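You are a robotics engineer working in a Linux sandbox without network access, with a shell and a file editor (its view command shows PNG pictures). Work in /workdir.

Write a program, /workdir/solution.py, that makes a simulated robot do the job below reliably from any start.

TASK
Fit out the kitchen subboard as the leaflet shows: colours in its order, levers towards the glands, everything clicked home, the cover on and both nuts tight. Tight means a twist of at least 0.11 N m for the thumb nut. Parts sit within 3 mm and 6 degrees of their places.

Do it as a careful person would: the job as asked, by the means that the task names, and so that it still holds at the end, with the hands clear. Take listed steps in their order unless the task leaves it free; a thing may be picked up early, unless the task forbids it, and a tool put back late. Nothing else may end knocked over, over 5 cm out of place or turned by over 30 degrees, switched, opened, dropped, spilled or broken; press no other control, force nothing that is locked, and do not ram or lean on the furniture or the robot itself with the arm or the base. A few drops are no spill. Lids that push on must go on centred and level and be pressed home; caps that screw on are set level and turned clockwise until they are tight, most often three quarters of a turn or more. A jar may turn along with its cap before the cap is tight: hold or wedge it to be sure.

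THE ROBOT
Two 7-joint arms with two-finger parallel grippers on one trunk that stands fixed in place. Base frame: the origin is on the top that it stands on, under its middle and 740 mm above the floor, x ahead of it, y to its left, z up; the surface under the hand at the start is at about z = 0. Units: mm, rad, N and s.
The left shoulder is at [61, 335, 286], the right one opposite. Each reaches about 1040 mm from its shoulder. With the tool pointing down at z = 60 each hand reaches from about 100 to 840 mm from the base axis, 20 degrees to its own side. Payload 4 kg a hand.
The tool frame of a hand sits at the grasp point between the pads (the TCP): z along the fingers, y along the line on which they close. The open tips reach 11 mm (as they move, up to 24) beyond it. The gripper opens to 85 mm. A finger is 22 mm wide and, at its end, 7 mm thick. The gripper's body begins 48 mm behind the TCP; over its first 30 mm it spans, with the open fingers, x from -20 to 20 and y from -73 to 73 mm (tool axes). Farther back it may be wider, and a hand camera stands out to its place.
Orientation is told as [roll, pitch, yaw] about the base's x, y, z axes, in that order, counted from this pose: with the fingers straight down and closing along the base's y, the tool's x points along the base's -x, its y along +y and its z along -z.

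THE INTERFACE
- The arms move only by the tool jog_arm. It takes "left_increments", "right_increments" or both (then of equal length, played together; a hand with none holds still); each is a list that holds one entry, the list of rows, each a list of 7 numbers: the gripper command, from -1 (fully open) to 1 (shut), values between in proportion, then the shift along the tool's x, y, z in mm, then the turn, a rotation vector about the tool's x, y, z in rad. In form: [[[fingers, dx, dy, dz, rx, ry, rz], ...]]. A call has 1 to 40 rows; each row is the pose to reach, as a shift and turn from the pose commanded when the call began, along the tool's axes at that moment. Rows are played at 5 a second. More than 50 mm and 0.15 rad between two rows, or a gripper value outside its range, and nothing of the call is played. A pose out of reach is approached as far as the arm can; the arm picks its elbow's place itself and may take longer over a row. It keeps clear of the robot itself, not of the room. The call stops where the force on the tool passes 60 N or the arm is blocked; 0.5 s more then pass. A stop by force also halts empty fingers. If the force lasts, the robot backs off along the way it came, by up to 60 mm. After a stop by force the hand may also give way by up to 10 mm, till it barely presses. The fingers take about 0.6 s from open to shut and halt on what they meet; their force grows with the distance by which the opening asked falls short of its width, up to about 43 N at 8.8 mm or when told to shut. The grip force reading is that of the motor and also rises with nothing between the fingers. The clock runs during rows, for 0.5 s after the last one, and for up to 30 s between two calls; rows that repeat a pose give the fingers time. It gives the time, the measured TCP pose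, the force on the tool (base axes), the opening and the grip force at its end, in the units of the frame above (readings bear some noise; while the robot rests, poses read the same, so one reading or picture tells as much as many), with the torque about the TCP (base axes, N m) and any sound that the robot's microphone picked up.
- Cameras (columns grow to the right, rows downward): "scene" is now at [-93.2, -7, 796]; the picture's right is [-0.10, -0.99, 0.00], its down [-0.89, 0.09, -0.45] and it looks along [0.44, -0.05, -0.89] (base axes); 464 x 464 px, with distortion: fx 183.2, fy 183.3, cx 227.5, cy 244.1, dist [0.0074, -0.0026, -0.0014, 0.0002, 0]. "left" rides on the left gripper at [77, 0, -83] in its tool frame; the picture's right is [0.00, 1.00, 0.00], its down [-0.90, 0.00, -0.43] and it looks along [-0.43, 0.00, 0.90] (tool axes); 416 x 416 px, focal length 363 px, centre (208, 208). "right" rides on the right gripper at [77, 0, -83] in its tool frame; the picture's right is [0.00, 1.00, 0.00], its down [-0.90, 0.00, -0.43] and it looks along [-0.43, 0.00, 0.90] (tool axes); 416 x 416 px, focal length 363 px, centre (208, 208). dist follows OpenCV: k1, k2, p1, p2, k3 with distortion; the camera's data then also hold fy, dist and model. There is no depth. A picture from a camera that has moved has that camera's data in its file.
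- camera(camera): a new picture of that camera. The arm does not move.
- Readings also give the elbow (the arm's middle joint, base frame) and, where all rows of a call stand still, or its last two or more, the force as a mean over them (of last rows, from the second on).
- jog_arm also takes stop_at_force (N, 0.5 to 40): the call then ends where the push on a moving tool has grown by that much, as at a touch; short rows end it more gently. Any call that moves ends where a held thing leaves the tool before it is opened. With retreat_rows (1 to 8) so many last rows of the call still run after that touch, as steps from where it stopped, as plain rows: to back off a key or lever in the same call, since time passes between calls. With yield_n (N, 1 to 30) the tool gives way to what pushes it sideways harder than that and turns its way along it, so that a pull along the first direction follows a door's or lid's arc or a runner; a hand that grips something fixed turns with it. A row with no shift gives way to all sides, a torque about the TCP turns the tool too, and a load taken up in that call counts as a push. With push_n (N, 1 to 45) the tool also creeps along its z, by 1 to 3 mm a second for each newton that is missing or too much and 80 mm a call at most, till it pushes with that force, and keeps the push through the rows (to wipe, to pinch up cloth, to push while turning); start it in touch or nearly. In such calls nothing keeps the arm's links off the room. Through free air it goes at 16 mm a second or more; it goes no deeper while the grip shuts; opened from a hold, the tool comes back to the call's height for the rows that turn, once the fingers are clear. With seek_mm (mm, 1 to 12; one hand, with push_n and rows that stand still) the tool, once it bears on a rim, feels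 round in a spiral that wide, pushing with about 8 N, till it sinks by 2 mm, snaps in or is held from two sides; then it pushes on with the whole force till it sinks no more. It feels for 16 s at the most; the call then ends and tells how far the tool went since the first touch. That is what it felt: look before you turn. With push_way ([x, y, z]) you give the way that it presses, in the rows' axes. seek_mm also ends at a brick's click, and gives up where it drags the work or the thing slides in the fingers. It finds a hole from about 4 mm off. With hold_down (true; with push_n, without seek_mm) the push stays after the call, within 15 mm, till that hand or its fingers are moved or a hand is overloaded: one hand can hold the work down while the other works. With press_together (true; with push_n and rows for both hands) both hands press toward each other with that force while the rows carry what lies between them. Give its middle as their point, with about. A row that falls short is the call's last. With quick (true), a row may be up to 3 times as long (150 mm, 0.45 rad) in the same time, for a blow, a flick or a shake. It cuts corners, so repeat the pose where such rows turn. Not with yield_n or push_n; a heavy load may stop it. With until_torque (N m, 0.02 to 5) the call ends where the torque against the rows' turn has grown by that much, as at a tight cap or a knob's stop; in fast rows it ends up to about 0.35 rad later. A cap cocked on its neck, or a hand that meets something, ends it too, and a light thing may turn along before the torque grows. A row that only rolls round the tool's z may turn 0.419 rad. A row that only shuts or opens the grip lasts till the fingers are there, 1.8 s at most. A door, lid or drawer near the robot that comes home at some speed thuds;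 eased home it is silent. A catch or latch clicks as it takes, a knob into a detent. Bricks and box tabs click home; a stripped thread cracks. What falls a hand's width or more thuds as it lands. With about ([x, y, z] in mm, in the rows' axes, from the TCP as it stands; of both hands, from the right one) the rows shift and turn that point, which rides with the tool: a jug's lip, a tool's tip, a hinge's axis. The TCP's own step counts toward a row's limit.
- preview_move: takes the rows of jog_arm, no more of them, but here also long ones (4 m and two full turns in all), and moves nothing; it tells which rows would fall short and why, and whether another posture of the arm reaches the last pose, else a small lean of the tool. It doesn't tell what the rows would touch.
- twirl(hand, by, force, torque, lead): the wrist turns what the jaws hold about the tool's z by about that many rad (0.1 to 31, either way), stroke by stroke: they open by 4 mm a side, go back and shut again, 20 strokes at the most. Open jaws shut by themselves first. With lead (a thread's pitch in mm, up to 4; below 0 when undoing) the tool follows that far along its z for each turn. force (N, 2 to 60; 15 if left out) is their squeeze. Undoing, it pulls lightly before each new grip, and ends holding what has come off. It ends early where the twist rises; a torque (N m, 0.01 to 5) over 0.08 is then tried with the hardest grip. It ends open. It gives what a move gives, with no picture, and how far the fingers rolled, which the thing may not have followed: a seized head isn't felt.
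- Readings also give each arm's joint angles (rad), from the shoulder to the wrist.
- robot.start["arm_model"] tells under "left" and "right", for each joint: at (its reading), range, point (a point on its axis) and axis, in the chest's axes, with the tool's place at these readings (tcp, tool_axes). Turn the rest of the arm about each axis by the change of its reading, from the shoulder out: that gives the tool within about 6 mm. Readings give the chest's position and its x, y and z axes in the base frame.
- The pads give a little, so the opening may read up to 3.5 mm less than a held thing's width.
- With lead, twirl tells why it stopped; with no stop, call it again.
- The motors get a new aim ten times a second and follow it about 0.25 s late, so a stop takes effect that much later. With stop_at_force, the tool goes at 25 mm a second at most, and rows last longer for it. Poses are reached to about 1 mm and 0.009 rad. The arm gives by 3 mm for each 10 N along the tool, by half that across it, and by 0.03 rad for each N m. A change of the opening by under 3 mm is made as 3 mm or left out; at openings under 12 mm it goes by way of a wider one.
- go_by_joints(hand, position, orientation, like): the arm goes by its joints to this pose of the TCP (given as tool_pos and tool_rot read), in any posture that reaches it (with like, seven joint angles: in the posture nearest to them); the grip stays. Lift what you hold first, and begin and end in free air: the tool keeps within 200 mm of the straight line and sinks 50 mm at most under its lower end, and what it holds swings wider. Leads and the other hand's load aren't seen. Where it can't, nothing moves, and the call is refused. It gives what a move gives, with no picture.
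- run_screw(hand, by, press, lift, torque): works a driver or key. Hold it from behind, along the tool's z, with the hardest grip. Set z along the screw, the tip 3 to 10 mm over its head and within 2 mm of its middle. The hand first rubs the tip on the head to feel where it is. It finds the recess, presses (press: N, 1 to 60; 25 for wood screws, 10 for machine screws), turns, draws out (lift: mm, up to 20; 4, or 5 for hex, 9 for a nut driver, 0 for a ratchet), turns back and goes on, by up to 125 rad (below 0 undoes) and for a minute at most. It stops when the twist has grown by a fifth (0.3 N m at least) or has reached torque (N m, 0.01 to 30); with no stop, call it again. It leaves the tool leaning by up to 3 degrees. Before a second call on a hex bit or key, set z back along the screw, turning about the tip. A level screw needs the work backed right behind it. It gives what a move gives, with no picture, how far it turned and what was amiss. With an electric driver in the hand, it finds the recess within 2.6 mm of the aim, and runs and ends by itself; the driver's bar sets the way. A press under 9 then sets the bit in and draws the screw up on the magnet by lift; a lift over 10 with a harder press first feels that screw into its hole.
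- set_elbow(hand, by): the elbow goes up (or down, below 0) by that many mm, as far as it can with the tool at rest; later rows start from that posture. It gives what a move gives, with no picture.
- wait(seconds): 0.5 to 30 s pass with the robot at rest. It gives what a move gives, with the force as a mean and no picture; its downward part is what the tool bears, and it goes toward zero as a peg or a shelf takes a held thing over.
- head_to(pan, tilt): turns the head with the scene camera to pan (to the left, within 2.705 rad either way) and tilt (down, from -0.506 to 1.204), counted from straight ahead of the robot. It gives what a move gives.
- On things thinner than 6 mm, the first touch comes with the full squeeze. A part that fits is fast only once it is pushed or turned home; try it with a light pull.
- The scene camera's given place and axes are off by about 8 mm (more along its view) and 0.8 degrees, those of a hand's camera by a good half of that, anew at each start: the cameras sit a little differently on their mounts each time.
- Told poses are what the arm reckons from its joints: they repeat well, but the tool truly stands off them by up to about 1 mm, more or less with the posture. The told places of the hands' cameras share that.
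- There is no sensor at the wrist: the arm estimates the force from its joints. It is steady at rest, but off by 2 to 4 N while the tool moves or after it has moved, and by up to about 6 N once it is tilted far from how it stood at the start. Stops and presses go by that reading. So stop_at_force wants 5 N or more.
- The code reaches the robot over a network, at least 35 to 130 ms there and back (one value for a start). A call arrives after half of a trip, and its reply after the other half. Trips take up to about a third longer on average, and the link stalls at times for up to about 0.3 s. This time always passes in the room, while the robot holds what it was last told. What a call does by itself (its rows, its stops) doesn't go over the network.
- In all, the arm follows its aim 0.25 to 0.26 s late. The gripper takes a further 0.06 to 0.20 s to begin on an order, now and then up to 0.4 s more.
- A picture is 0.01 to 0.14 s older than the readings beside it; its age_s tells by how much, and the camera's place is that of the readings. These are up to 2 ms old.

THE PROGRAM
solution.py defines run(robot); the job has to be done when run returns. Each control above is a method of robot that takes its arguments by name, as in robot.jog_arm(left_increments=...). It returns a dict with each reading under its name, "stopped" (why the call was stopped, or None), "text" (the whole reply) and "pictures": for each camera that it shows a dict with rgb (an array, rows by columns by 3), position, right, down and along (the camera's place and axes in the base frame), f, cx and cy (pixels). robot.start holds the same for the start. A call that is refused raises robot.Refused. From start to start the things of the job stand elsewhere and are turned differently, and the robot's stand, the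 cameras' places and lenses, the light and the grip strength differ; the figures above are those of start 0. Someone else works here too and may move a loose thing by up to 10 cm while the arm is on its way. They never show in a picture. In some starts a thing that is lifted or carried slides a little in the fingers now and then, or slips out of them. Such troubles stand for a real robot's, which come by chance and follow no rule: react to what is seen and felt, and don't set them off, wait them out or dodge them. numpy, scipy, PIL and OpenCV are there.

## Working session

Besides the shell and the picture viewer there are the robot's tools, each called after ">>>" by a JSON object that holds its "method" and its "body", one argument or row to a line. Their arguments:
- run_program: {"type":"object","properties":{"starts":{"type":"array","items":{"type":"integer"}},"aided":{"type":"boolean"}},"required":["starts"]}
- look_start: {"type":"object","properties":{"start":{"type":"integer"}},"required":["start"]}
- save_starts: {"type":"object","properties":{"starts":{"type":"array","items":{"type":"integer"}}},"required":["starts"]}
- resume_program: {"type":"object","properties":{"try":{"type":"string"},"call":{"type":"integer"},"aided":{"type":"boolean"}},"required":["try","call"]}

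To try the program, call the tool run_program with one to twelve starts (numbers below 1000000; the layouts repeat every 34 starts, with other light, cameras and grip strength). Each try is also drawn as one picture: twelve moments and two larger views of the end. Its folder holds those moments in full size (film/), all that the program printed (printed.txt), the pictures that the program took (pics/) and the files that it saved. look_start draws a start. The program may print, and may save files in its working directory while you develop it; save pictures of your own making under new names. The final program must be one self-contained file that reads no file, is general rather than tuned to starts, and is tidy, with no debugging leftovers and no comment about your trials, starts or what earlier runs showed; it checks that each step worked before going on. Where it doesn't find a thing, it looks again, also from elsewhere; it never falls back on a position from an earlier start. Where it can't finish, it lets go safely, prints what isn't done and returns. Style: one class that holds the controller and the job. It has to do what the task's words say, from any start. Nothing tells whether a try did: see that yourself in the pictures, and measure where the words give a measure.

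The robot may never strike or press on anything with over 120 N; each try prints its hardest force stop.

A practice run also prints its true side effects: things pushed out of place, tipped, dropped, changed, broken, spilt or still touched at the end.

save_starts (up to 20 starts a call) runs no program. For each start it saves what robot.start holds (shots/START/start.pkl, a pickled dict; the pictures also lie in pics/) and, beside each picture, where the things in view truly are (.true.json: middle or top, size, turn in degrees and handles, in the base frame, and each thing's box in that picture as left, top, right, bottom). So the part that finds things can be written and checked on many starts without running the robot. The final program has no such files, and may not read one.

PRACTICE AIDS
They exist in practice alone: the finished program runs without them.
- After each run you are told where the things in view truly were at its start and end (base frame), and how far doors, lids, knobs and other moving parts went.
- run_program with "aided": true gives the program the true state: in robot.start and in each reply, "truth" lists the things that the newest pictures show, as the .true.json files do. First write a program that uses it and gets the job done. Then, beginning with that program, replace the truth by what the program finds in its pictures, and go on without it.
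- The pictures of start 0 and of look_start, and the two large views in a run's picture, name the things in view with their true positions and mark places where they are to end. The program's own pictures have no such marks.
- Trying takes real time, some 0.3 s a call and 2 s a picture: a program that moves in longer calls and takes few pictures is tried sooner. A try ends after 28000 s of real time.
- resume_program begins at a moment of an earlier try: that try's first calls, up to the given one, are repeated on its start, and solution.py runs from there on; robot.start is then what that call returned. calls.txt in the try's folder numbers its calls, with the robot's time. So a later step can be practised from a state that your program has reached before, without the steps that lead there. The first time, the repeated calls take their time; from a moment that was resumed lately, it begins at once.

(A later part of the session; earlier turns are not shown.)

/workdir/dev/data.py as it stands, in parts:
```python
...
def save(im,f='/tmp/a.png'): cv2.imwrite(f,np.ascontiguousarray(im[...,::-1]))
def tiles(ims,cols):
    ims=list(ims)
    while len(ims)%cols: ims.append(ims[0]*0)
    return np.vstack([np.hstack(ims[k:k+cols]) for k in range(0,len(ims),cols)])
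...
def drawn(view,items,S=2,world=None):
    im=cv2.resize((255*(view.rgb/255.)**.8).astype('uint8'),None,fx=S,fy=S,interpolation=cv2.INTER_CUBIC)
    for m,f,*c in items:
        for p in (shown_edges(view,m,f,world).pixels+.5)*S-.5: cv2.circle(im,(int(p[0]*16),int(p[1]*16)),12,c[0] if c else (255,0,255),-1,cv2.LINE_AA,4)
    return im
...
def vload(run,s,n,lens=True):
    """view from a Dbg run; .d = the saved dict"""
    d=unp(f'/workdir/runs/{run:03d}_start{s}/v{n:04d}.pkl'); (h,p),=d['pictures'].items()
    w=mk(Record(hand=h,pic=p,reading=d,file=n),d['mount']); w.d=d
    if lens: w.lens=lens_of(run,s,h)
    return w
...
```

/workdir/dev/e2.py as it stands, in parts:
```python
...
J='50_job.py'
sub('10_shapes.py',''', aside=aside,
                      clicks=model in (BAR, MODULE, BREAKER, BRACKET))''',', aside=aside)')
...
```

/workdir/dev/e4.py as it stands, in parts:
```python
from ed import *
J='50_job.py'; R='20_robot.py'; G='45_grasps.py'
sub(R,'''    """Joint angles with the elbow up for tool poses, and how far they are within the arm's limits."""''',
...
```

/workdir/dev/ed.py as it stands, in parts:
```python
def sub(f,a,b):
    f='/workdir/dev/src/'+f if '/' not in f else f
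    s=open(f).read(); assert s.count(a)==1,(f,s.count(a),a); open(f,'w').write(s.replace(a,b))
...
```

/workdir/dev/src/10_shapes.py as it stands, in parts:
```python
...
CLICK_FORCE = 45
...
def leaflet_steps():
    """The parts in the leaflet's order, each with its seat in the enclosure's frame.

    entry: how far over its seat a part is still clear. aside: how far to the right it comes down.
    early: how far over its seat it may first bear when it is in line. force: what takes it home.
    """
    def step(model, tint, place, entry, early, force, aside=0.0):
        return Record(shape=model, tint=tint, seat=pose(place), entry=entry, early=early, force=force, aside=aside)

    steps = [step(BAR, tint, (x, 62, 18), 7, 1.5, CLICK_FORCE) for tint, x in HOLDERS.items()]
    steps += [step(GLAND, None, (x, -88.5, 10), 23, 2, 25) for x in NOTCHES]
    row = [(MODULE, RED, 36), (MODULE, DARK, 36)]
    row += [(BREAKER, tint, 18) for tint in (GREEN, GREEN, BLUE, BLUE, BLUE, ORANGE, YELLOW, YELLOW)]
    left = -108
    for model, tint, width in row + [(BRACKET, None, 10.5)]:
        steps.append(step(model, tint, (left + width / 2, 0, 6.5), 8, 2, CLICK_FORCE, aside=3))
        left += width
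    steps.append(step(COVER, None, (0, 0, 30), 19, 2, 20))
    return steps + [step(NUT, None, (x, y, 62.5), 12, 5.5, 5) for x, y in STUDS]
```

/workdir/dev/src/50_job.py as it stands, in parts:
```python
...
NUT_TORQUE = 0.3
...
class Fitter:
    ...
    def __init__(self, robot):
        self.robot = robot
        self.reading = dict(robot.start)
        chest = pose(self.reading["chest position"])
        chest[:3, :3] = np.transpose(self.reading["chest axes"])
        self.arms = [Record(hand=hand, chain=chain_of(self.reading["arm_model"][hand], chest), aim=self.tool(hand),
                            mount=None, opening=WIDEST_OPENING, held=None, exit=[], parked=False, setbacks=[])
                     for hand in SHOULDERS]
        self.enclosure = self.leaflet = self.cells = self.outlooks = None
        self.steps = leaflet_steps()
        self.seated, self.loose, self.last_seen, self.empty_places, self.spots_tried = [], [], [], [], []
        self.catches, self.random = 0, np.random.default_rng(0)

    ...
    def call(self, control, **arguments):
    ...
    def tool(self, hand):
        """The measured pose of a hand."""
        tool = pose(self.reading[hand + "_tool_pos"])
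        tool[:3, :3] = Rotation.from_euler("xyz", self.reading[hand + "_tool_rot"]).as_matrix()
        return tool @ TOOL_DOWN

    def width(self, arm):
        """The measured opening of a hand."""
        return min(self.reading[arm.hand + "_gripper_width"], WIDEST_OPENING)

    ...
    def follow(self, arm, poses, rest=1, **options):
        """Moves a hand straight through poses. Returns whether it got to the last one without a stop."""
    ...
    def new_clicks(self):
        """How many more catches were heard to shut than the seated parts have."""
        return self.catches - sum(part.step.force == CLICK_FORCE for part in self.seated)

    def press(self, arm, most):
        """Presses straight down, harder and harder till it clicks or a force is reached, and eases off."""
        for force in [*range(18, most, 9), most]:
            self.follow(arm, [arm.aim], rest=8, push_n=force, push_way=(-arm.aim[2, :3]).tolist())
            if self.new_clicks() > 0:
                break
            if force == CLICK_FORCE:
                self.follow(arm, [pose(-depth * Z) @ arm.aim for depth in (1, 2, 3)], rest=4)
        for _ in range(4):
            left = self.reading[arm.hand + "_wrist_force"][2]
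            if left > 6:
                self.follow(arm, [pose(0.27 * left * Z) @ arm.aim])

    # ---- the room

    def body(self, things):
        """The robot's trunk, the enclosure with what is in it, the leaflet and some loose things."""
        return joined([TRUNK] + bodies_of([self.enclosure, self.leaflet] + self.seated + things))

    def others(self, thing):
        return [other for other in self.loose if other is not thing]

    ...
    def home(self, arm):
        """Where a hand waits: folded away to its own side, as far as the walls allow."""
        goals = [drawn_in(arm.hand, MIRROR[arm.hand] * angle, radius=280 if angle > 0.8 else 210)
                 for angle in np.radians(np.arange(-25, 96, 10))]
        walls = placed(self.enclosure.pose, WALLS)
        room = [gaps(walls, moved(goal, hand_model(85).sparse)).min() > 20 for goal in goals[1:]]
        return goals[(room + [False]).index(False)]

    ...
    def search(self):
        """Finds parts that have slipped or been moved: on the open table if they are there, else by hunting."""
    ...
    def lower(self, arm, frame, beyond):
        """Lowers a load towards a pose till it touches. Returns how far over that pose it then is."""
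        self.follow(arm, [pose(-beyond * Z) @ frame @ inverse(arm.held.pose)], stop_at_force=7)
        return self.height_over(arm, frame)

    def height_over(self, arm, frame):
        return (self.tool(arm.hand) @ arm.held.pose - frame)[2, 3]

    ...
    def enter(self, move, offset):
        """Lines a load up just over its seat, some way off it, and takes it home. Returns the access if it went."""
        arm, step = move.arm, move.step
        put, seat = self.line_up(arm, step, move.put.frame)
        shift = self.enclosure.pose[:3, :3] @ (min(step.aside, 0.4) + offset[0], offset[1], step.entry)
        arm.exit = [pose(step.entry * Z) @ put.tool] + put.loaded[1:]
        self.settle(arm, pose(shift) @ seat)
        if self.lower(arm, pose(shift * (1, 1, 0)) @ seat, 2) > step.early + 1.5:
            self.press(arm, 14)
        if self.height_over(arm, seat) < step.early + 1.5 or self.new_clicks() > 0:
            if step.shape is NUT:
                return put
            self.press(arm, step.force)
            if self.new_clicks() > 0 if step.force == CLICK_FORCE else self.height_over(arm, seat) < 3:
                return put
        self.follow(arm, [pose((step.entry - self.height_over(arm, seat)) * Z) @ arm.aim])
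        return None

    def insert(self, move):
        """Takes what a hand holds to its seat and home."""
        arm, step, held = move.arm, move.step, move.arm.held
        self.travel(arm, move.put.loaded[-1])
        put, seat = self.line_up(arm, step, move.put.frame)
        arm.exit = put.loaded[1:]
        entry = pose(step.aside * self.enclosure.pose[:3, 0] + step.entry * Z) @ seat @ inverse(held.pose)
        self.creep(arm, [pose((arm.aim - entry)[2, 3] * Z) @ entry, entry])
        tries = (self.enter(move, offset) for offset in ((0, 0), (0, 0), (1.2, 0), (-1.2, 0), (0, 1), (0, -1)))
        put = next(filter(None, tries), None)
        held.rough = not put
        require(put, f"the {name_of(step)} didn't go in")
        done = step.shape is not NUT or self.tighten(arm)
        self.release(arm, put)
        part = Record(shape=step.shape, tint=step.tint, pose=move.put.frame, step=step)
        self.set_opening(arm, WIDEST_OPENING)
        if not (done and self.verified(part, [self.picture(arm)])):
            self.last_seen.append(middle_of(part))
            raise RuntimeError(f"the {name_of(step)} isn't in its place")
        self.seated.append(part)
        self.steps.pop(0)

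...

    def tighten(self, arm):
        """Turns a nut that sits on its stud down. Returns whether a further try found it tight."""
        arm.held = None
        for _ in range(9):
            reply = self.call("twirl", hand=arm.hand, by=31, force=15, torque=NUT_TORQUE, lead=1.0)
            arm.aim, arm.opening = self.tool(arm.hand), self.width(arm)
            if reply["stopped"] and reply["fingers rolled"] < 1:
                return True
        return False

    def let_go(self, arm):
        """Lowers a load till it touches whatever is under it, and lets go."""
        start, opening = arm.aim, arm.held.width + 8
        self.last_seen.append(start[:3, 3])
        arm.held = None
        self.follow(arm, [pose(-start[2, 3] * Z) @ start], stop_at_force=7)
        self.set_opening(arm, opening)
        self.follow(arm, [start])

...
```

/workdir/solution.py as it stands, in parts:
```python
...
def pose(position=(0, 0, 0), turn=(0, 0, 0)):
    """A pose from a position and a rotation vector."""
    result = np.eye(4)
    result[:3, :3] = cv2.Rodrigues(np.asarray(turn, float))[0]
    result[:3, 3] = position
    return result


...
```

```bash
cd /workdir; export OMP_NUM_THREADS=1; cat > dev/t_level.py <<'E'
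import re,glob,sys,collections,numpy as np
R=collections.defaultdict(list)
for run in sys.argv[1:]:
  for f in sorted(glob.glob(f'/workdir/runs/{int(run):03d}_start*/log.txt')):
    L=open(f).read().split('\n'); seat=False; lev=[]
    for i,l in enumerate(L):
        if l.startswith('ATTEMPT'): name=l.split(' t')[0].split()[-1] if 'nut' not in l else 'nut'
        if l.startswith(' PICK'): seat='SEAT' in l
        if seat and "force': 7" in l and L[i+1].strip().startswith('over'):
            o=eval(re.search(r'\[.*?\]',L[i+1])[0]); z0=float(re.search(r'-> \[.*?, .*?, (.*?)\]',l)[1]); ev='L!' if 'snap' in l else ''; z=z0; z18=None; zend=z0
            for m in L[i+1:i+16]:
                if 'picture' in m or 'settle' in m or 'twi' in m or '2r [0.0, 0.0, 0.0]' in m: break
                if p:=re.search(r"push_n': (\d+)",m):
                    ev+=f"{p[1]}{'!' if 'snap' in m else ''} "; z=float(re.search(r'-> \[.*?, .*?, (.*?)\]',m)[1])
                    if z18 is None: z18=z
                elif ' 7r' in m: ev+='X'+'!'*('snap' in m)
                if q:=re.search(r'-> \[.*?, .*?, (.*?)\]',m): zend=min(zend,float(q[1])) if float(q[1])>zend+2 else float(q[1])
            b=np.median(lev or [0])
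            R[name].append((o[2]-b,o[2]-b-(z0-(z18 or z0)),o[2]-b-(z0-zend),b,len(lev),ev.strip(),f.split('/')[-2][1:].replace('_start',':')+':'+l.split()[0]))
            if '!' in ev: lev.append(o[2]-(z0-zend))
    print(f.split('/')[-2], np.round(lev,1).tolist())
for k,v in R.items():
    print(k,len(v),*[np.percentile([x[j] for x in v],[0,10,50,90,100]).round(1) for j in range(3)])
    for x in sorted(v)[::-1][:6]: print('    touch %.1f first stage %.1f end %.1f level %.1f n %d'%x[:5],*x[5:])
E
python dev/t_level.py 22 23
```

```text
022_start68 [0.3, 0.6, 0.1, 0.6, 0.5, 0.6, 0.7, 0.5, 0.7, 0.6, 0.4, -0.2, 0.4]
022_start69 [1.0, 0.9, 1.1, 0.8, 0.7, 0.5, 0.4, 0.6, 0.4, 0.6, -0.2, 0.7, 0.8]
022_start71 [0.5, 0.5, 0.1, 0.5, 0.8, 0.4, 0.4, 0.9, 1.0, 0.5, 0.4, 0.1, 0.4]
022_start72 [1.3, 1.2, 0.7, 0.5, 1.2, 0.4, 1.2, 0.7, 1.4, 0.8, 1.1, 1.1, 1.6]
022_start73 [-0.6, -0.5, -0.5, -0.3, -0.5, -0.7, -0.4, -0.4, -0.5, -0.5, -1.1, -1.4, -0.8]
022_start77 [-0.7, -0.3, 0.2, -0.4, 0.3, -0.5, -0.2, -0.1, -0.5, -0.7, 0.2, -0.3, -0.5]
022_start84 [0.7, 0.6, 0.9, 0.3, 0.2, 0.4, 1.2, 0.7, 0.9, 0.6, 0.6, 0.8, 0.8]
022_start87 [0.5, 0.4, 0.9, 0.9, 0.4, 0.8, 0.7, 0.5, 0.3]
023_start104 [0.4, -0.1, 0.4, 0.1, 0.9, 0.1, 0.4, 0.3, 0.4, 0.5, 0.5, 0.2, 0.1]
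023_start108 [0.0, -0.2, -0.2, 0.0, -0.2, -0.3, 0.4, -0.1, -0.5, -0.5, 0.1, -0.9, -0.2, 0.4]
023_start109 [-0.1, -0.2, -0.5, -0.1, -0.0, -0.1, -0.2, 0.1, -0.1, -0.1, -0.0, -0.5, 0.5]
023_start110 [-1.0, -0.2, -0.4, 0.2, -0.0, -0.0, -0.2, 0.4, 0.1, 0.2, 0.2, -0.4, 0.9]
023_start112 [-0.1, -0.7, -0.9, -0.2, -0.3, 0.7, -0.2, 0.1, -0.1, 0.0, -0.0, -0.0, 0.1]
023_start113 [1.9, 1.7, 1.4, 1.6, 1.5, 1.6, 1.6, 1.3, 1.8, 0.4, 1.6, 1.2, 1.8]
023_start114 [0.1, 1.0, -0.3, 0.9, -0.0, 0.3, 0.4, 0.4, 0.4, 0.1, 0.4, 0.5, 0.9]
023_start115 [-0.7, 0.1, -3.5, -1.6, -0.1, -0.2, -0.3, -0.6, -1.0, 0.0, -0.5, -3.1, -0.9]
bar 32 [0.4 0.7 1.3 2.  3. ] [-0.7 -0.2  0.9  1.4  2.8] [-1.  -0.6  0.   0.9  1.9]
    touch 3.0 first stage 2.8 end 1.9 level 0.0 n 0 18 27! 23:113:105
    touch 2.4 first stage 1.3 end 1.3 level 0.0 n 0 18! 22:72:106
    touch 2.2 first stage 2.0 end 0.9 level 0.1 n 1 18 27! 23:114:149
    touch 2.0 first stage 1.8 end 0.8 level -1.0 n 1 18 27! 23:110:158
    touch 2.0 first stage 1.0 end 1.0 level 0.0 n 0 18! 22:69:96
    touch 1.9 first stage 0.4 end 0.5 level 0.0 n 0 18! 22:71:107
gland 66 [-1.2 -0.8 -0.3  0.5 19.8] [-1.2 -0.9 -0.3  0.2 19.7] [-1.5 -0.9 -0.3  0.3 19.7]
    touch 19.8 first stage 19.7 end 19.7 level 0.4 n 2 14 22:68:243
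    touch 19.5 first stage 3.2 end 3.2 level 0.5 n 2 14 23:114:268
    touch 19.1 first stage -0.5 end -0.5 level 0.4 n 2 14 18 25 22:68:249
    touch 17.8 first stage -0.3 end -0.2 level -0.6 n 2 14 18 25 23:110:233
    touch 7.8 first stage -0.2 end -0.1 level 1.2 n 2 14 18 25 22:72:192
    touch 1.0 first stage 0.9 end 0.9 level -0.3 n 2 18 25 23:115:166
module 33 [0.5 0.8 1.4 2.1 4.9] [-0.4  0.6  1.1  1.7  2.1] [-3.2 -0.6  0.1  0.6  1.4]
    touch 4.9 first stage 1.1 end -0.3 level 0.4 n 2 14 18 27 36 45! 22:68:274
    touch 2.3 first stage 2.1 end 0.7 level -0.5 n 2 18 27 36 45! 22:77:320
    touch 2.3 first stage 1.8 end 0.2 level -0.5 n 3 18 27 36 45! 22:73:332
    touch 2.1 first stage 1.6 end 1.4 level -0.5 n 3 18 27 36 45 X 22:73:318
    touch 2.1 first stage 1.7 end 0.8 level 0.1 n 3 18 27! 23:114:342
    touch 2.1 first stage 1.9 end 0.3 level 0.1 n 2 18 27 36 45! 23:104:339
breaker 128 [-0.4  0.7  1.3  1.7  6.9] [-0.9 -0.3  0.7  1.3  6.9] [-2.7 -0.4  0.   0.4  8.6]
    touch 6.9 first stage 6.9 end 8.7 level -0.5 n 5 14 22:73:383
    touch 3.8 first stage 3.7 end -2.7 level -0.5 n 11 18 27 36 45 X! 23:115:536
    touch 3.8 first stage 3.7 end -0.5 level -0.5 n 11 18 27 36 45 X 23:115:524
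    touch 2.2 first stage 1.8 end 0.7 level 0.2 n 4 18 27! 23:104:420
    touch 2.1 first stage 0.9 end 0.9 level -0.3 n 5 18! 23:112:422
    touch 2.0 first stage 1.7 end 0.7 level 0.5 n 6 18 27! 22:84:732
bracket 15 [0.5 0.5 1.2 1.7 4.3] [-0.4 -0.3  0.1  0.5  1. ] [-0.4 -0.3  0.2  0.6  1. ]
    touch 4.3 first stage -0.4 end -0.4 level -0.5 n 12 14! 18 23:115:577
    touch 2.0 first stage 0.5 end 0.6 level -0.1 n 12 18! 23:109:631
    touch 1.3 first stage 0.1 end 0.2 level 1.6 n 12 18! 23:113:706
    touch 1.3 first stage -0.2 end -0.2 level -0.3 n 12 18! 22:77:597
    touch 1.3 first stage 0.2 end 0.2 level 0.6 n 12 18! 22:84:895
    touch 1.2 first stage 0.1 end 0.1 level 0.7 n 12 18! 22:69:563
cover 17 [-0.7 -0.5 -0.1  5.  12.5] [-0.9 -0.7 -0.4  3.5  7.8] [-1.5 -0.8 -0.5  2.7  8.8]
    touch 12.5 first stage 7.8 end 8.8 level -0.6 n 13 14 23:115:603
    touch 11.5 first stage 7.8 end 6.1 level -0.6 n 13 14 23:115:610
    touch 0.7 first stage 0.6 end 0.4 level -0.0 n 13 18 20 23:110:665
    touch 0.2 first stage 0.2 end 0.1 level -0.2 n 14 18 20 23:108:656
    touch 0.1 first stage -0.2 end -0.4 level -0.5 n 13 18 20 22:73:600
    touch -0.0 first stage -0.0 end -0.1 level -0.3 n 13 18 20 22:77:621
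nut 31 [3.1 4.1 4.7 6.1 7.2] [3.1 4.1 4.7 5.4 6.3] [3.1 4.1 4.7 5.4 6.3]
    touch 7.2 first stage 4.7 end 4.7 level 0.5 n 13 14 22:71:655
    touch 6.7 first stage 4.6 end 4.6 level 0.5 n 13 14 22:71:617
    touch 6.3 first stage 6.3 end 6.3 level -0.3 n 13  22:77:682
    touch 6.1 first stage 6.1 end 6.1 level -0.2 n 14  23:108:719
    touch 6.0 first stage 6.0 end 6.0 level 0.4 n 13  23:114:615
    touch 5.4 first stage 5.4 end 5.4 level 1.6 n 13  23:113:752
```

```bash
cd /workdir; ls runs/023_start115 | grep -v "^v0\|^state" ; ls runs/023_start115/film | head -30; ls runs | tail; cat dev/data.py | head -70
```

```text
calls.txt
film
film.png
log.txt
pics
printed.txt
solution.py
00_0s.png
01_36s.png
02_80s.png
03_198s.png
04_283s.png
05_397s.png
06_551s.png
07_758s.png
08_995s.png
09_1222s.png
10_1485s.png
11_1798s.png
022_start84
022_start87
023_start104
023_start108
023_start109
023_start110
023_start112
023_start113
023_start114
023_start115
import pickle,glob,json,os,sys,time
for _f in sorted(glob.glob('/workdir/dev/src/*.py')): exec(compile(open(_f).read(),_f,'exec'),globals())
np.set_printoptions(precision=2,suppress=True,linewidth=170)
STARTS=(1,2,5,6,8,9,10,12,13,15,17,18)
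def load(s,run='013'):
    D=f'/workdir/runs/{run}_start{s}'; sc=pickle.load(open(D+'/scene.pkl','rb')); V=[];T={}
    for f in sorted(glob.glob(D+'/v*.pkl')):
        d=pickle.load(open(f,'rb')); (h,p),=d['pictures'].items()
        for t in d.get('truth',[]): T[(t['name'],tuple(t['centre']))]=t
        V.append(Record(hand=h,pic=p,reading=d,kind=f[-7:-4],file=f))
    return sc,V,list(T.values())
def save(im,f='/tmp/a.png'): cv2.imwrite(f,np.ascontiguousarray(im[...,::-1]))
def tiles(ims,cols):
    ims=list(ims)
    while len(ims)%cols: ims.append(ims[0]*0)
    return np.vstack([np.hstack(ims[k:k+cols]) for k in range(0,len(ims),cols)])
def tool_of(r,h):
    tool=pose(r[h+'_tool_pos']);tool[:3,:3]=Rotation.from_euler('xyz',r[h+'_tool_rot']).as_matrix();return tool@TOOL_DOWN
def mk(v,mount=None,bias=np.zeros(3)):
    w=view_of(v.pic); w.tool=pose(bias)@tool_of(v.reading,v.hand); w.hand=v.hand; w.file=v.file
    w.mount=inverse(w.tool)@w.camera if mount is None else mount
    w.camera=w.tool@w.mount; w.colours=np.float32(w.rgb)@OPPONENTS.T
    bodies=[TRUNK]
    for h in SHOULDERS:
        t=tool_of(v.reading,h); hm=hand_model(round(min(85,v.reading[h+'_gripper_width'])))
        el=np.array(v.reading[h+'_elbow']); wr=t[:3,3]-HAND_LENGTH*t[:3,2]
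        bodies+=[beam(SHOULDERS[h],el,55),beam(el,wr,50),placed(t,hm.fingers if h==v.hand else hm.body)]
    w.robot=depth_map(w,joined(bodies),3)
    return w
def drawn(view,items,S=2,world=None):
    im=cv2.resize((255*(view.rgb/255.)**.8).astype('uint8'),None,fx=S,fy=S,interpolation=cv2.INTER_CUBIC)
    for m,f,*c in items:
        for p in (shown_edges(view,m,f,world).pixels+.5)*S-.5: cv2.circle(im,(int(p[0]*16),int(p[1]*16)),12,c[0] if c else (255,0,255),-1,cv2.LINE_AA,4)
    return im
NAMES={'cable gland':(GLAND,None),'board cover':(COVER,None),'red main switch':(MODULE,RED),'black safety module':(MODULE,DARK),'green breaker':(BREAKER,GREEN),'blue breaker':(BREAKER,BLUE),'orange breaker':(BREAKER,ORANGE),'yellow breaker':(BREAKER,YELLOW),'end bracket':(BRACKET,None),'blue neutral bar':(BAR,BLUE),'green earth bar':(BAR,GREEN),'thumb nut':(NUT,None)}
def scene(s):
    f='/tmp/scene%d.pk'%s
    if os.path.exists(f): return pickle.load(open(f,'rb'))
    sc,V,T=load(s); cal=pickle.load(open('/workdir/dev/cal.pk','rb'))[s]
    W=[mk(v,cal[v.hand][0]) for v in V]
    for w,v in zip(W,V): w.kind=v.kind
    r=(cal['left'][1],sc['leaf'],W,T); pickle.dump(r,open(f,'wb')); return r
BYNAME={m.name:m for m in KINDS}
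def crop(w,items,c,half=40,S=400):
    p=np.clip(projected(w,np.array(c,float)).astype(int),half,415-half); k=S/(2*half)
    im=cv2.resize((255*(w.rgb/255.)**.7).astype('uint8')[p[1]-half:p[1]+half,p[0]-half:p[0]+half],(S,S),interpolation=cv2.INTER_CUBIC)
    for m,f in items:
        for q in (shown_edges(w,m,f).pixels+.5-(p-half))*k-.5: cv2.circle(im,(int(q[0]*16),int(q[1]*16)),14,(255,0,255),-1,cv2.LINE_AA,4)
    return im
def bestviews(W,c,n,world=None):
    c=np.array(c,float); return sorted([w for w in W if in_sight(w,c[None],world)[0] and within(w,projected(w,c),25)],key=lambda w:math.dist(w.camera[:3,3],c))[:n]
STATICS = [ENCLOSURE, LEAFLET, *KINDS, *TEMPLATES]
class Un(pickle.Unpickler):
    def persistent_load(self, k): return STATICS[k]
def unp(f): return Un(open(f,'rb')).load()
def vload(run,s,n,lens=True):
    """view from a Dbg run; .d = the saved dict"""
    d=unp(f'/workdir/runs/{run:03d}_start{s}/v{n:04d}.pkl'); (h,p),=d['pictures'].items()
    w=mk(Record(hand=h,pic=p,reading=d,file=n),d['mount']); w.d=d
    if lens: w.lens=lens_of(run,s,h)
    return w
@lru_cache(None)
def lens_of(run,s,h):
    W=[w for w in (vload(run,s,n,False) for n in vlist(run,s)[:14]) if w.hand==h] or [vload(run,s,vlist(run,s)[0],False)]
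    return Record(table_tone=np.median(np.vstack([table_tones(w,w.d['enc'].pose,of_view(w).body([])) for w in W]),0))
def vlist(run,s): return [int(f[-8:-4]) for f in sorted(glob.glob(f'/workdir/runs/{run:03d}_start{s}/v*.pkl'))]
class Fake:
    class Refused(Exception): pass
def state(run,s,n):
    f=Fitter.__new__(Fitter); f.robot=Fake(); vars(f).update(unp(f'/workdir/runs/{run:03d}_start{s}/state{n:04d}.pkl')); return f
```

```bash
cd /workdir; export OMP_NUM_THREADS=1; cat > /tmp/t.py <<'E'
import sys; sys.path.insert(0,'/workdir/dev')
from data import *
ims=[]
for n in (521,533,545,574,586,589):
    w=vload(23,115,n); d=w.d
    items=[(p.shape,p.pose) for p in d['seated'][-4:]]
    if d['held']: items.append((d['held'].shape,w.tool@d['held'].pose,(0,255,255)))
    im=drawn(w,items,1.3); ims.append(im)
save(tiles(ims,3))
E
python /tmp/t.py
```

```text
(no output)
```

View /tmp/a.png

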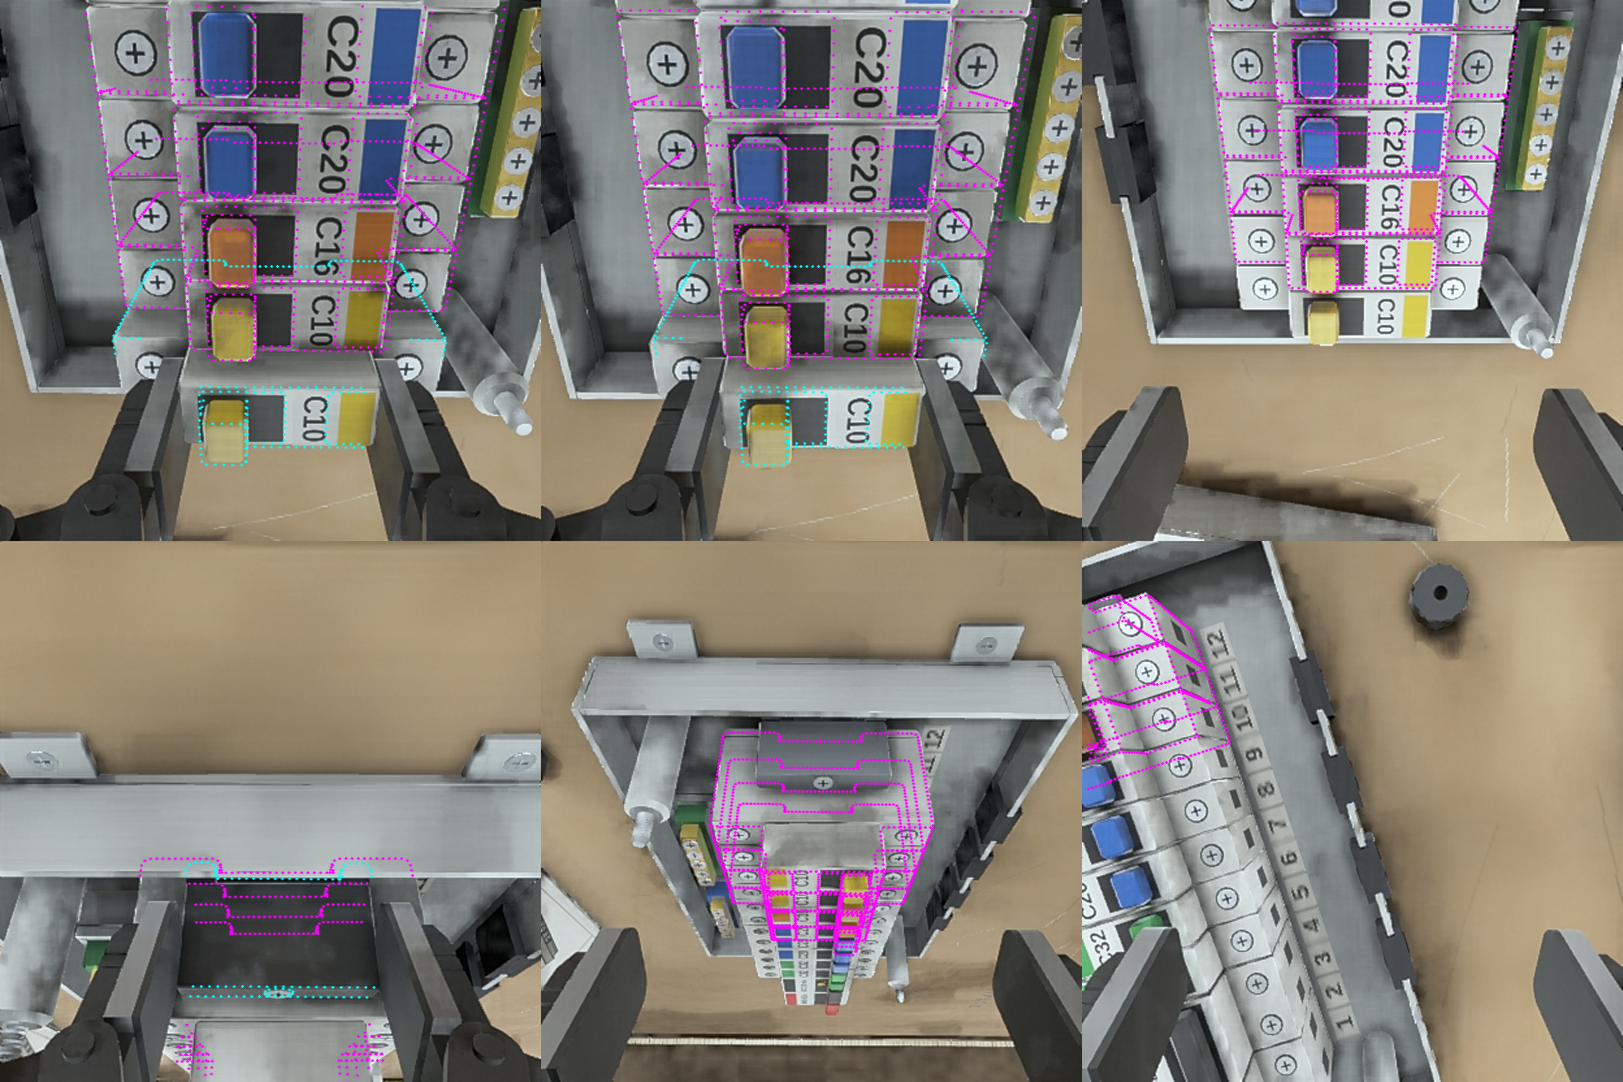

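```bash
cd /workdir; export OMP_NUM_THREADS=1; cat dev/ed.py; grep -h -B1 -A1 "twi" runs/023_start11[34]/log.txt | cut -c1-330 | tail -42
```

```text
def sub(f,a,b):
    f='/workdir/dev/src/'+f if '/' not in f else f
    s=open(f).read(); assert s.count(a)==1,(f,s.count(a),a); open(f,'w').write(s.replace(a,b))
def body(f,start,end,new):
    f='/workdir/dev/src/'+f
    s=open(f).read(); assert s.count(start)==1,(s.count(start),start); i=s.index(start); j=s.index(end,i+1) if end else len(s); open(f,'w').write(s[:i]+new+s[j:])
   756 t1931 r twi  {'by': 31, 'force': 15, 'torque': 0.3, 'lead': 1.0} -> [261.5, 166.6, 86.0] F [-0.0, -2.0, 1.0] w 38.1 stopped=the twist at the wrist rose to the torque asked for
      , 0.1, 285.9] | chest axes: [[1.0, 0.0, 0.0], [0.0, 1.0, 0.0], [0.0, 0.0, 1.0]] | head pan, tilt: [0.012, 1.119] | fingers rolled: 0.0 | strokes: 2 | stopped: the twist at the wrist rose to the torque asked for
   757 t1932 r jog 2r [0.0, 0.0, 0.0]  -> [261.5, 166.7, 86.0] F [-0.0, -2.0, 1.0] w 32.3
--
    over [-1.05, 0.29, 6.7] [0.3, -0.2, -0.0]
   774 t2038 r twi  {'by': 31, 'force': 15, 'torque': 0.3, 'lead': 1.0} -> [390.2, -64.3, 92.3] F [-1.0, -1.0, 1.0] w 38.7 fingers rolled=14.486
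      ] | right_elbow: [145.2, -65.1, 601.9] | chest position: [-0.1, 0.1, 285.9] | chest axes: [[1.0, 0.0, 0.0], [0.0, 1.0, 0.0], [0.0, 0.0, 1.0]] | head pan, tilt: [0.012, 1.119] | fingers rolled: 14.486 | strokes: 6
   775 t2098 r twi  {'by': 31, 'force': 15, 'torque': 0.3, 'lead': 1.0} -> [390.6, -64.9, 88.1] F [-1.0, -3.0, 2.0] w 37.8 fingers rolled=12.566
      ] | right_elbow: [143.1, -53.9, 592.1] | chest position: [-0.1, 0.1, 285.9] | chest axes: [[1.0, 0.0, 0.0], [0.0, 1.0, 0.0], [0.0, 0.0, 1.0]] | head pan, tilt: [0.012, 1.119] | fingers rolled: 12.566 | strokes: 5
   776 t2164 r twi  {'by': 31, 'force': 15, 'torque': 0.3, 'lead': 1.0} -> [390.5, -64.1, 86.4] F [1.0, -0.0, 2.0] w 37.1 stopped=the twist at the wrist rose to the torque asked for fingers rolled=10.542
      .1, 285.9] | chest axes: [[1.0, 0.0, 0.0], [0.0, 1.0, 0.0], [0.0, 0.0, 1.0]] | head pan, tilt: [0.012, 1.119] | fingers rolled: 10.542 | strokes: 6 | stopped: the twist at the wrist rose to the torque asked for
   777 t2175 r twi  {'by': 31, 'force': 15, 'torque': 0.3, 'lead': 1.0} -> [390.8, -64.6, 86.4] F [-2.0, -2.0, 1.0] w 38.4 stopped=the twist at the wrist rose to the torque asked for fingers rolled=0.017
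      0.1, 285.9] | chest axes: [[1.0, 0.0, 0.0], [0.0, 1.0, 0.0], [0.0, 0.0, 1.0]] | head pan, tilt: [0.012, 1.119] | fingers rolled: 0.017 | strokes: 2 | stopped: the twist at the wrist rose to the torque asked for
   778 t2176 r jog 2r [0.0, 0.0, 0.0]  -> [390.8, -64.6, 86.4] F [-2.0, -2.0, 1.0] w 32.3
--
    over [0.7, -0.03, 6.41] [-0.4, 0.1, 0.0]
   616 t1358 l twi  {'by': 31, 'force': 15, 'torque': 0.3, 'lead': 1.0} -> [260.4, 426.3, 102.5] F [-1.0, 0.0, -1.0] w 0.0 stopped=the grip shut on nothing fingers rolled=4.712
      .1] | chest position: [-0.1, 0.1, 285.6] | chest axes: [[1.0, 0.0, 0.0], [0.0, 1.0, 0.0], [0.0, 0.0, 1.0]] | head pan, tilt: [0.588, 1.058] | fingers rolled: 4.712 | strokes: 2 | stopped: the grip shut on nothing
   617 t1360 l twi  {'by': 31, 'force': 15, 'torque': 0.3, 'lead': 1.0} -> [260.4, 426.3, 102.5] F [-2.0, 0.0, -1.0] w 0.0 stopped=the jaws are shut, and hold nothing
       position: [-0.1, 0.1, 285.6] | chest axes: [[1.0, 0.0, 0.0], [0.0, 1.0, 0.0], [0.0, 0.0, 1.0]] | head pan, tilt: [0.588, 1.058] | fingers rolled: 0.0 | strokes: 0 | stopped: the jaws are shut, and hold nothing
--
    over [0.64, 0.52, 4.71] [0.3, 0.0, -0.1]
   671 t1554 l twi  {'by': 31, 'force': 15, 'torque': 0.3, 'lead': 1.0} -> [263.1, 415.6, 97.7] F [-0.0, 0.0, 2.0] w 38.0 fingers rolled=17.279
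      ] | right_elbow: [55.0, -305.9, 706.0] | chest position: [-0.1, 0.1, 285.6] | chest axes: [[1.0, 0.0, 0.0], [0.0, 1.0, 0.0], [0.0, 0.0, 1.0]] | head pan, tilt: [0.588, 1.058] | fingers rolled: 17.279 | strokes: 6
   672 t1614 l twi  {'by': 31, 'force': 15, 'torque': 0.3, 'lead': 1.0} -> [262.8, 416.3, 97.3] F [-0.0, 1.0, 1.0] w 38.0 fingers rolled=12.566
      ] | right_elbow: [55.0, -305.9, 706.0] | chest position: [-0.1, 0.1, 285.6] | chest axes: [[1.0, 0.0, 0.0], [0.0, 1.0, 0.0], [0.0, 0.0, 1.0]] | head pan, tilt: [0.588, 1.058] | fingers rolled: 12.566 | strokes: 5
   673 t1675 l twi  {'by': 31, 'force': 15, 'torque': 0.3, 'lead': 1.0} -> [263.5, 416.4, 97.6] F [-2.0, -1.0, -1.0] w 37.6 fingers rolled=12.566
      ] | right_elbow: [55.0, -305.9, 706.0] | chest position: [-0.1, 0.1, 285.6] | chest axes: [[1.0, 0.0, 0.0], [0.0, 1.0, 0.0], [0.0, 0.0, 1.0]] | head pan, tilt: [0.588, 1.058] | fingers rolled: 12.566 | strokes: 5
   674 t1695 l twi  {'by': 31, 'force': 15, 'torque': 0.3, 'lead': 1.0} -> [263.5, 416.1, 97.9] F [-1.0, -1.0, -1.0] w 38.0 stopped=the twist at the wrist rose to the torque asked for fingers rolled=0.192
      0.1, 285.6] | chest axes: [[1.0, 0.0, 0.0], [0.0, 1.0, 0.0], [0.0, 0.0, 1.0]] | head pan, tilt: [0.588, 1.058] | fingers rolled: 0.192 | strokes: 2 | stopped: the twist at the wrist rose to the torque asked for
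   675 t1697 l jog 2r [0.0, 0.0, 0.0]  -> [263.5, 416.1, 97.9] F [-1.0, -1.0, -1.0] w 31.9
--
    over [-0.29, -0.74, 5.28] [0.0, -0.0, -0.1]
   815 t2157 l twi  {'by': 31, 'force': 15, 'torque': 0.3, 'lead': 1.0} -> [390.8, 184.8, 93.6] F [-1.0, 1.0, -1.0] w 37.6 fingers rolled=15.882
      ] | right_elbow: [55.2, -304.0, 706.0] | chest position: [-0.1, 0.1, 285.6] | chest axes: [[1.0, 0.0, 0.0], [0.0, 1.0, 0.0], [0.0, 0.0, 1.0]] | head pan, tilt: [0.588, 1.058] | fingers rolled: 15.882 | strokes: 6
   816 t2216 l twi  {'by': 31, 'force': 15, 'torque': 0.3, 'lead': 1.0} -> [391.0, 184.6, 90.9] F [-2.0, 1.0, 2.0] w 37.6 fingers rolled=12.566
      ] | right_elbow: [55.2, -304.0, 706.0] | chest position: [-0.1, 0.1, 285.6] | chest axes: [[1.0, 0.0, 0.0], [0.0, 1.0, 0.0], [0.0, 0.0, 1.0]] | head pan, tilt: [0.588, 1.058] | fingers rolled: 12.566 | strokes: 5
   817 t2278 l twi  {'by': 31, 'force': 15, 'torque': 0.3, 'lead': 1.0} -> [390.6, 184.7, 89.8] F [0.0, 0.0, 1.0] w 37.6 stopped=the twist at the wrist rose to the torque asked for fingers rolled=9.442
      0.1, 285.6] | chest axes: [[1.0, 0.0, 0.0], [0.0, 1.0, 0.0], [0.0, 0.0, 1.0]] | head pan, tilt: [0.588, 1.058] | fingers rolled: 9.442 | strokes: 6 | stopped: the twist at the wrist rose to the torque asked for
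   818 t2290 l twi  {'by': 31, 'force': 15, 'torque': 0.3, 'lead': 1.0} -> [390.7, 184.8, 89.8] F [-1.0, -1.0, 2.0] w 37.6 stopped=the twist at the wrist rose to the torque asked for fingers rolled=0.035
      0.1, 285.6] | chest axes: [[1.0, 0.0, 0.0], [0.0, 1.0, 0.0], [0.0, 0.0, 1.0]] | head pan, tilt: [0.588, 1.058] | fingers rolled: 0.035 | strokes: 2 | stopped: the twist at the wrist rose to the torque asked for
   819 t2291 l jog 2r [0.0, 0.0, 0.0]  -> [390.7, 184.8, 89.8] F [-1.0, -1.0, 2.0] w 31.5
```

```bash
cd /workdir; cat runs/02[0-3]_start*/log.txt | grep " twi " | sed -e 's/.*stopped=//' -e 's/.* w [0-9.]* fingers/NOSTOP fingers/' -e 's/fingers rolled=.*//' | sort | uniq -c; sed -n '/^def sits_right/,/^def /p' dev/src/4*.py
```

```text
     65 NOSTOP 
      1 the grip shut on nothing 
      1 the jaws are shut, and hold nothing
      5 the twist at the wrist rose to the torque asked for
     58 the twist at the wrist rose to the torque asked for 
def sits_right(views, part, world):
    """Whether pictures show a part in its pose, the right way round and in its colour."""
    model, template, scores = part.shape, template_of(part.shape, Z), []
    for turn in (0, math.pi):
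        start = part.pose @ turned(Z, turn)
        frame = fitted(views, model, start, (2.5, 1.5, 1, 0.6), SEATED, world)
        (score, tint), (distance, angle) = likeness(views, template, frame, world), apart(frame, start)
        scores.append(score * (distance < 3.5 and angle < 0.1 and tint in (None, part.tint)))
    return scores[0] > 0.25 and (model.folds > 1 or scores[0] > scores[1])


def middle_of(thing):
```

```bash
cd /workdir; export OMP_NUM_THREADS=1; cat > /tmp/e.py <<'E'
from ed import *
f='50_job.py'
sub(f,"self.catches, self.random = 0, np.random.default_rng(0)","self.catches, self.click_heights, self.random = 0, [], np.random.default_rng(0)")
body(f,"    def press(self, arm, most):","    # ---- the room",'''    def press(self, arm, step, seat):
        """Presses a load down, harder and harder as long as it stands in line. Returns whether it went home."""
        highest = step.early + (np.median(self.click_heights) if self.click_heights else 1)
        for force in [*range(15, step.force, 10), step.force]:
            self.follow(arm, [arm.aim], rest=8, push_n=force, push_way=(-arm.aim[2, :3]).tolist())
            in_line = self.height_over(arm, seat) < highest
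            if self.new_clicks() > 0 or not in_line:
                break
            if force == CLICK_FORCE:
                self.follow(arm, [pose(-depth * Z) @ arm.aim for depth in (1, 2, 3)], rest=4)
        for _ in range(4):
            left = self.reading[arm.hand + "_wrist_force"][2]
            if left > 6:
                self.follow(arm, [pose(0.27 * left * Z) @ arm.aim])
        if self.new_clicks() > 0:
            self.click_heights.append(self.height_over(arm, seat))
        return self.new_clicks() > 0 if step.force == CLICK_FORCE else in_line

''')
body(f,"        if self.lower(arm, pose(shift * (1, 1, 0)) @ seat, 2)","        self.follow(arm, [pose((step.entry",'''        self.lower(arm, pose(shift * (1, 1, 0)) @ seat, 2)
        if self.press(arm, step, seat):
            return put
''')
sub(f,"((0, 0), (0, 0), (1.2, 0), (-1.2, 0), (0, 1), (0, -1))","((0, 0), (0, 0), (0.8, 1), (0.8, -1), (-1, 0), (1.6, 0))")
sub(f,"self.tighten(arm)\n","self.tighten(arm, put.tool)\n")
body(f,"    def tighten(self, arm):","    def let_go",'''    def tighten(self, arm, tool):
        """Turns a nut down on its stud, with the hand as high as at a pose. Returns whether it proved tight."""
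        arm.held = None
        for _ in range(9):
            reply = self.call("twirl", hand=arm.hand, by=31, force=15, torque=NUT_TORQUE, lead=1.0)
            arm.aim, arm.opening = self.tool(arm.hand), self.width(arm)
            if self.width(arm) < 20:
                break
            if "twist" in (reply["stopped"] or "") and reply["fingers rolled"] < 1:
                return True
            self.follow(arm, [pose((tool - arm.aim)[2, 3] * Z) @ arm.aim], stop_at_force=10)
        return False

''')
f='10_shapes.py'
sub(f,"early: how far over its seat it may first bear when it is in line.","early: how far over its seat it may bear at most when it is in line.")
sub(f,"(x, 62, 18), 7, 1.5,","(x, 62, 18), 7, 2.4,")
sub(f,"(x, -88.5, 10), 23, 2, 25","(x, -88.5, 10), 23, 2.8, 25")
sub(f,"0, 6.5), 8, 2, CLICK","0, 6.5), 8, 2.8, CLICK")
sub(f,"(0, 0, 30), 19, 2, 20","(0, 0, 30), 19, 2.8, 20")
sub(f,"62.5), 12, 5.5, 5)","62.5), 12, 5.9, 15)")
E
PYTHONPATH=/workdir/dev python /tmp/e.py; grep -n "early" dev/src/*.py; cat build.sh; ./build.sh 0 runs/023_start115/state0508.pkl "f.click_heights=[-0.7,0.1,-3.5,-1.6,-0.1,-0.2,-0.3,-0.6,-1.0,0.0,-0.5]
for s,t in zip(f.steps,leaflet_steps()[-len(f.steps):]): s.early,s.force=t.early,t.force"; tail -c 300 solution.py; grep -n "^RESUME\|^UNTIL\|^PATCH" solution.py | cut -c1-200
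```

```text
dev/src/10_shapes.py:113:    early: how far over its seat it may bear at most when it is in line. force: what takes it home.
dev/src/10_shapes.py:115:    def step(model, tint, place, entry, early, force, aside=0.0):
dev/src/10_shapes.py:116:        return Record(shape=model, tint=tint, seat=pose(place), entry=entry, early=early, force=force, aside=aside)
dev/src/50_job.py:129:        highest = step.early + (np.median(self.click_heights) if self.click_heights else 1)
#!/bin/bash
# usage: build.sh [until_step] [resume_state] [patch]
cd /workdir; cat dev/src/*.py dev/tail.py > solution.py
printf 'UNTIL = %s\nRESUME = "%s"\nPATCH = """%s"""\n' "${1:-0}" "${2:+/workdir/$2}" "$3" >> solution.py
python3 -c "import ast;ast.parse(open('/workdir/solution.py').read())"
al', round(time.time() - t), 'cpu', round(time.process_time()))
UNTIL = 0
RESUME = "/workdir/runs/023_start115/state0508.pkl"
PATCH = """f.click_heights=[-0.7,0.1,-3.5,-1.6,-0.1,-0.2,-0.3,-0.6,-1.0,0.0,-0.5]
for s,t in zip(f.steps,leaflet_steps()[-len(f.steps):]): s.early,s.force=t.early,t.force"""
2424:UNTIL = 0
2425:RESUME = "/workdir/runs/023_start115/state0508.pkl"
2426:PATCH = """f.click_heights=[-0.7,0.1,-3.5,-1.6,-0.1,-0.2,-0.3,-0.6,-1.0,0.0,-0.5]
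```

>>> {"method": "resume_program", "body": {
  "try": "023_start115",
  "call": 508,
  "aided": true
}}

```text
start 115: the program ran to its end; ended at 1767 s after 143 calls; force stops 0; side effects: none; picture: runs/024_start115/film.png
truly, at the start (base frame, mm): cable gland middle [200.0, 384.0, 10.0], turned 123.0 degrees; cable gland middle [158.0, 262.0, 10.0], turned -51.0 degrees; cable gland middle [226.0, 126.0, 10.0], turned 87.0 degrees; board cover middle [259.0, -116.0, 23.0], turned -104.0 degrees; red main switch middle [38.0, 556.0, 18.0], turned 156.0 degrees; black safety module middle [101.0, 746.0, 18.0], turned 152.0 degrees; green breaker middle [361.0, 611.0, 38.0], turned -92.0 degrees; green breaker middle [191.0, 558.0, 38.0], turned -80.0 degrees; blue breaker middle [337.0, 477.0, 38.0], turned -77.0 degrees; blue breaker middle [271.0, 703.0, 38.0], turned -88.0 degrees; blue breaker middle [297.0, 552.0, 38.0], turned -79.0 degrees; orange breaker middle [217.0, 493.0, 38.0], turned -83.0 degrees; yellow breaker middle [421.0, 538.0, 38.0], turned -69.0 degrees; end bracket middle [437.0, 773.0, 5.0], turned 56.0 degrees; blue neutral bar middle [495.0, 609.0, 7.0], turned -155.0 degrees; green earth bar middle [553.0, 713.0, 7.0], turned 58.0 degrees
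truly, at the end (base frame, mm): cable gland middle [238.0, 321.0, 20.0], turned 91.0 degrees; cable gland middle [238.0, 279.0, 20.0], turned 90.0 degrees; board cover middle [327.0, 299.0, 53.0], turned -91.0 degrees; red main switch middle [327.0, 390.0, 45.0], turned -90.0 degrees; black safety module middle [327.0, 354.0, 45.0], turned -90.0 degrees; green breaker middle [327.0, 327.0, 45.0], turned -90.0 degrees; green breaker middle [327.0, 309.0, 45.0], turned -90.0 degrees; blue breaker middle [327.0, 255.0, 45.0], turned -90.0 degrees; blue breaker middle [327.0, 291.0, 45.0], turned -90.0 degrees; blue breaker middle [327.0, 273.0, 45.0], turned -90.0 degrees; orange breaker middle [327.0, 237.0, 45.0], turned -90.0 degrees; yellow breaker middle [327.0, 219.0, 45.0], turned -90.0 degrees; yellow breaker middle [327.0, 201.0, 45.0], turned -90.0 degrees; thumb nut middle [263.0, 416.0, 70.0], turned 42.0 degrees; thumb nut middle [391.0, 184.0, 70.0], turned 133.0 degrees
left 0 troubles 2 calls 651 pictures 146 real 656 cpu 22
```

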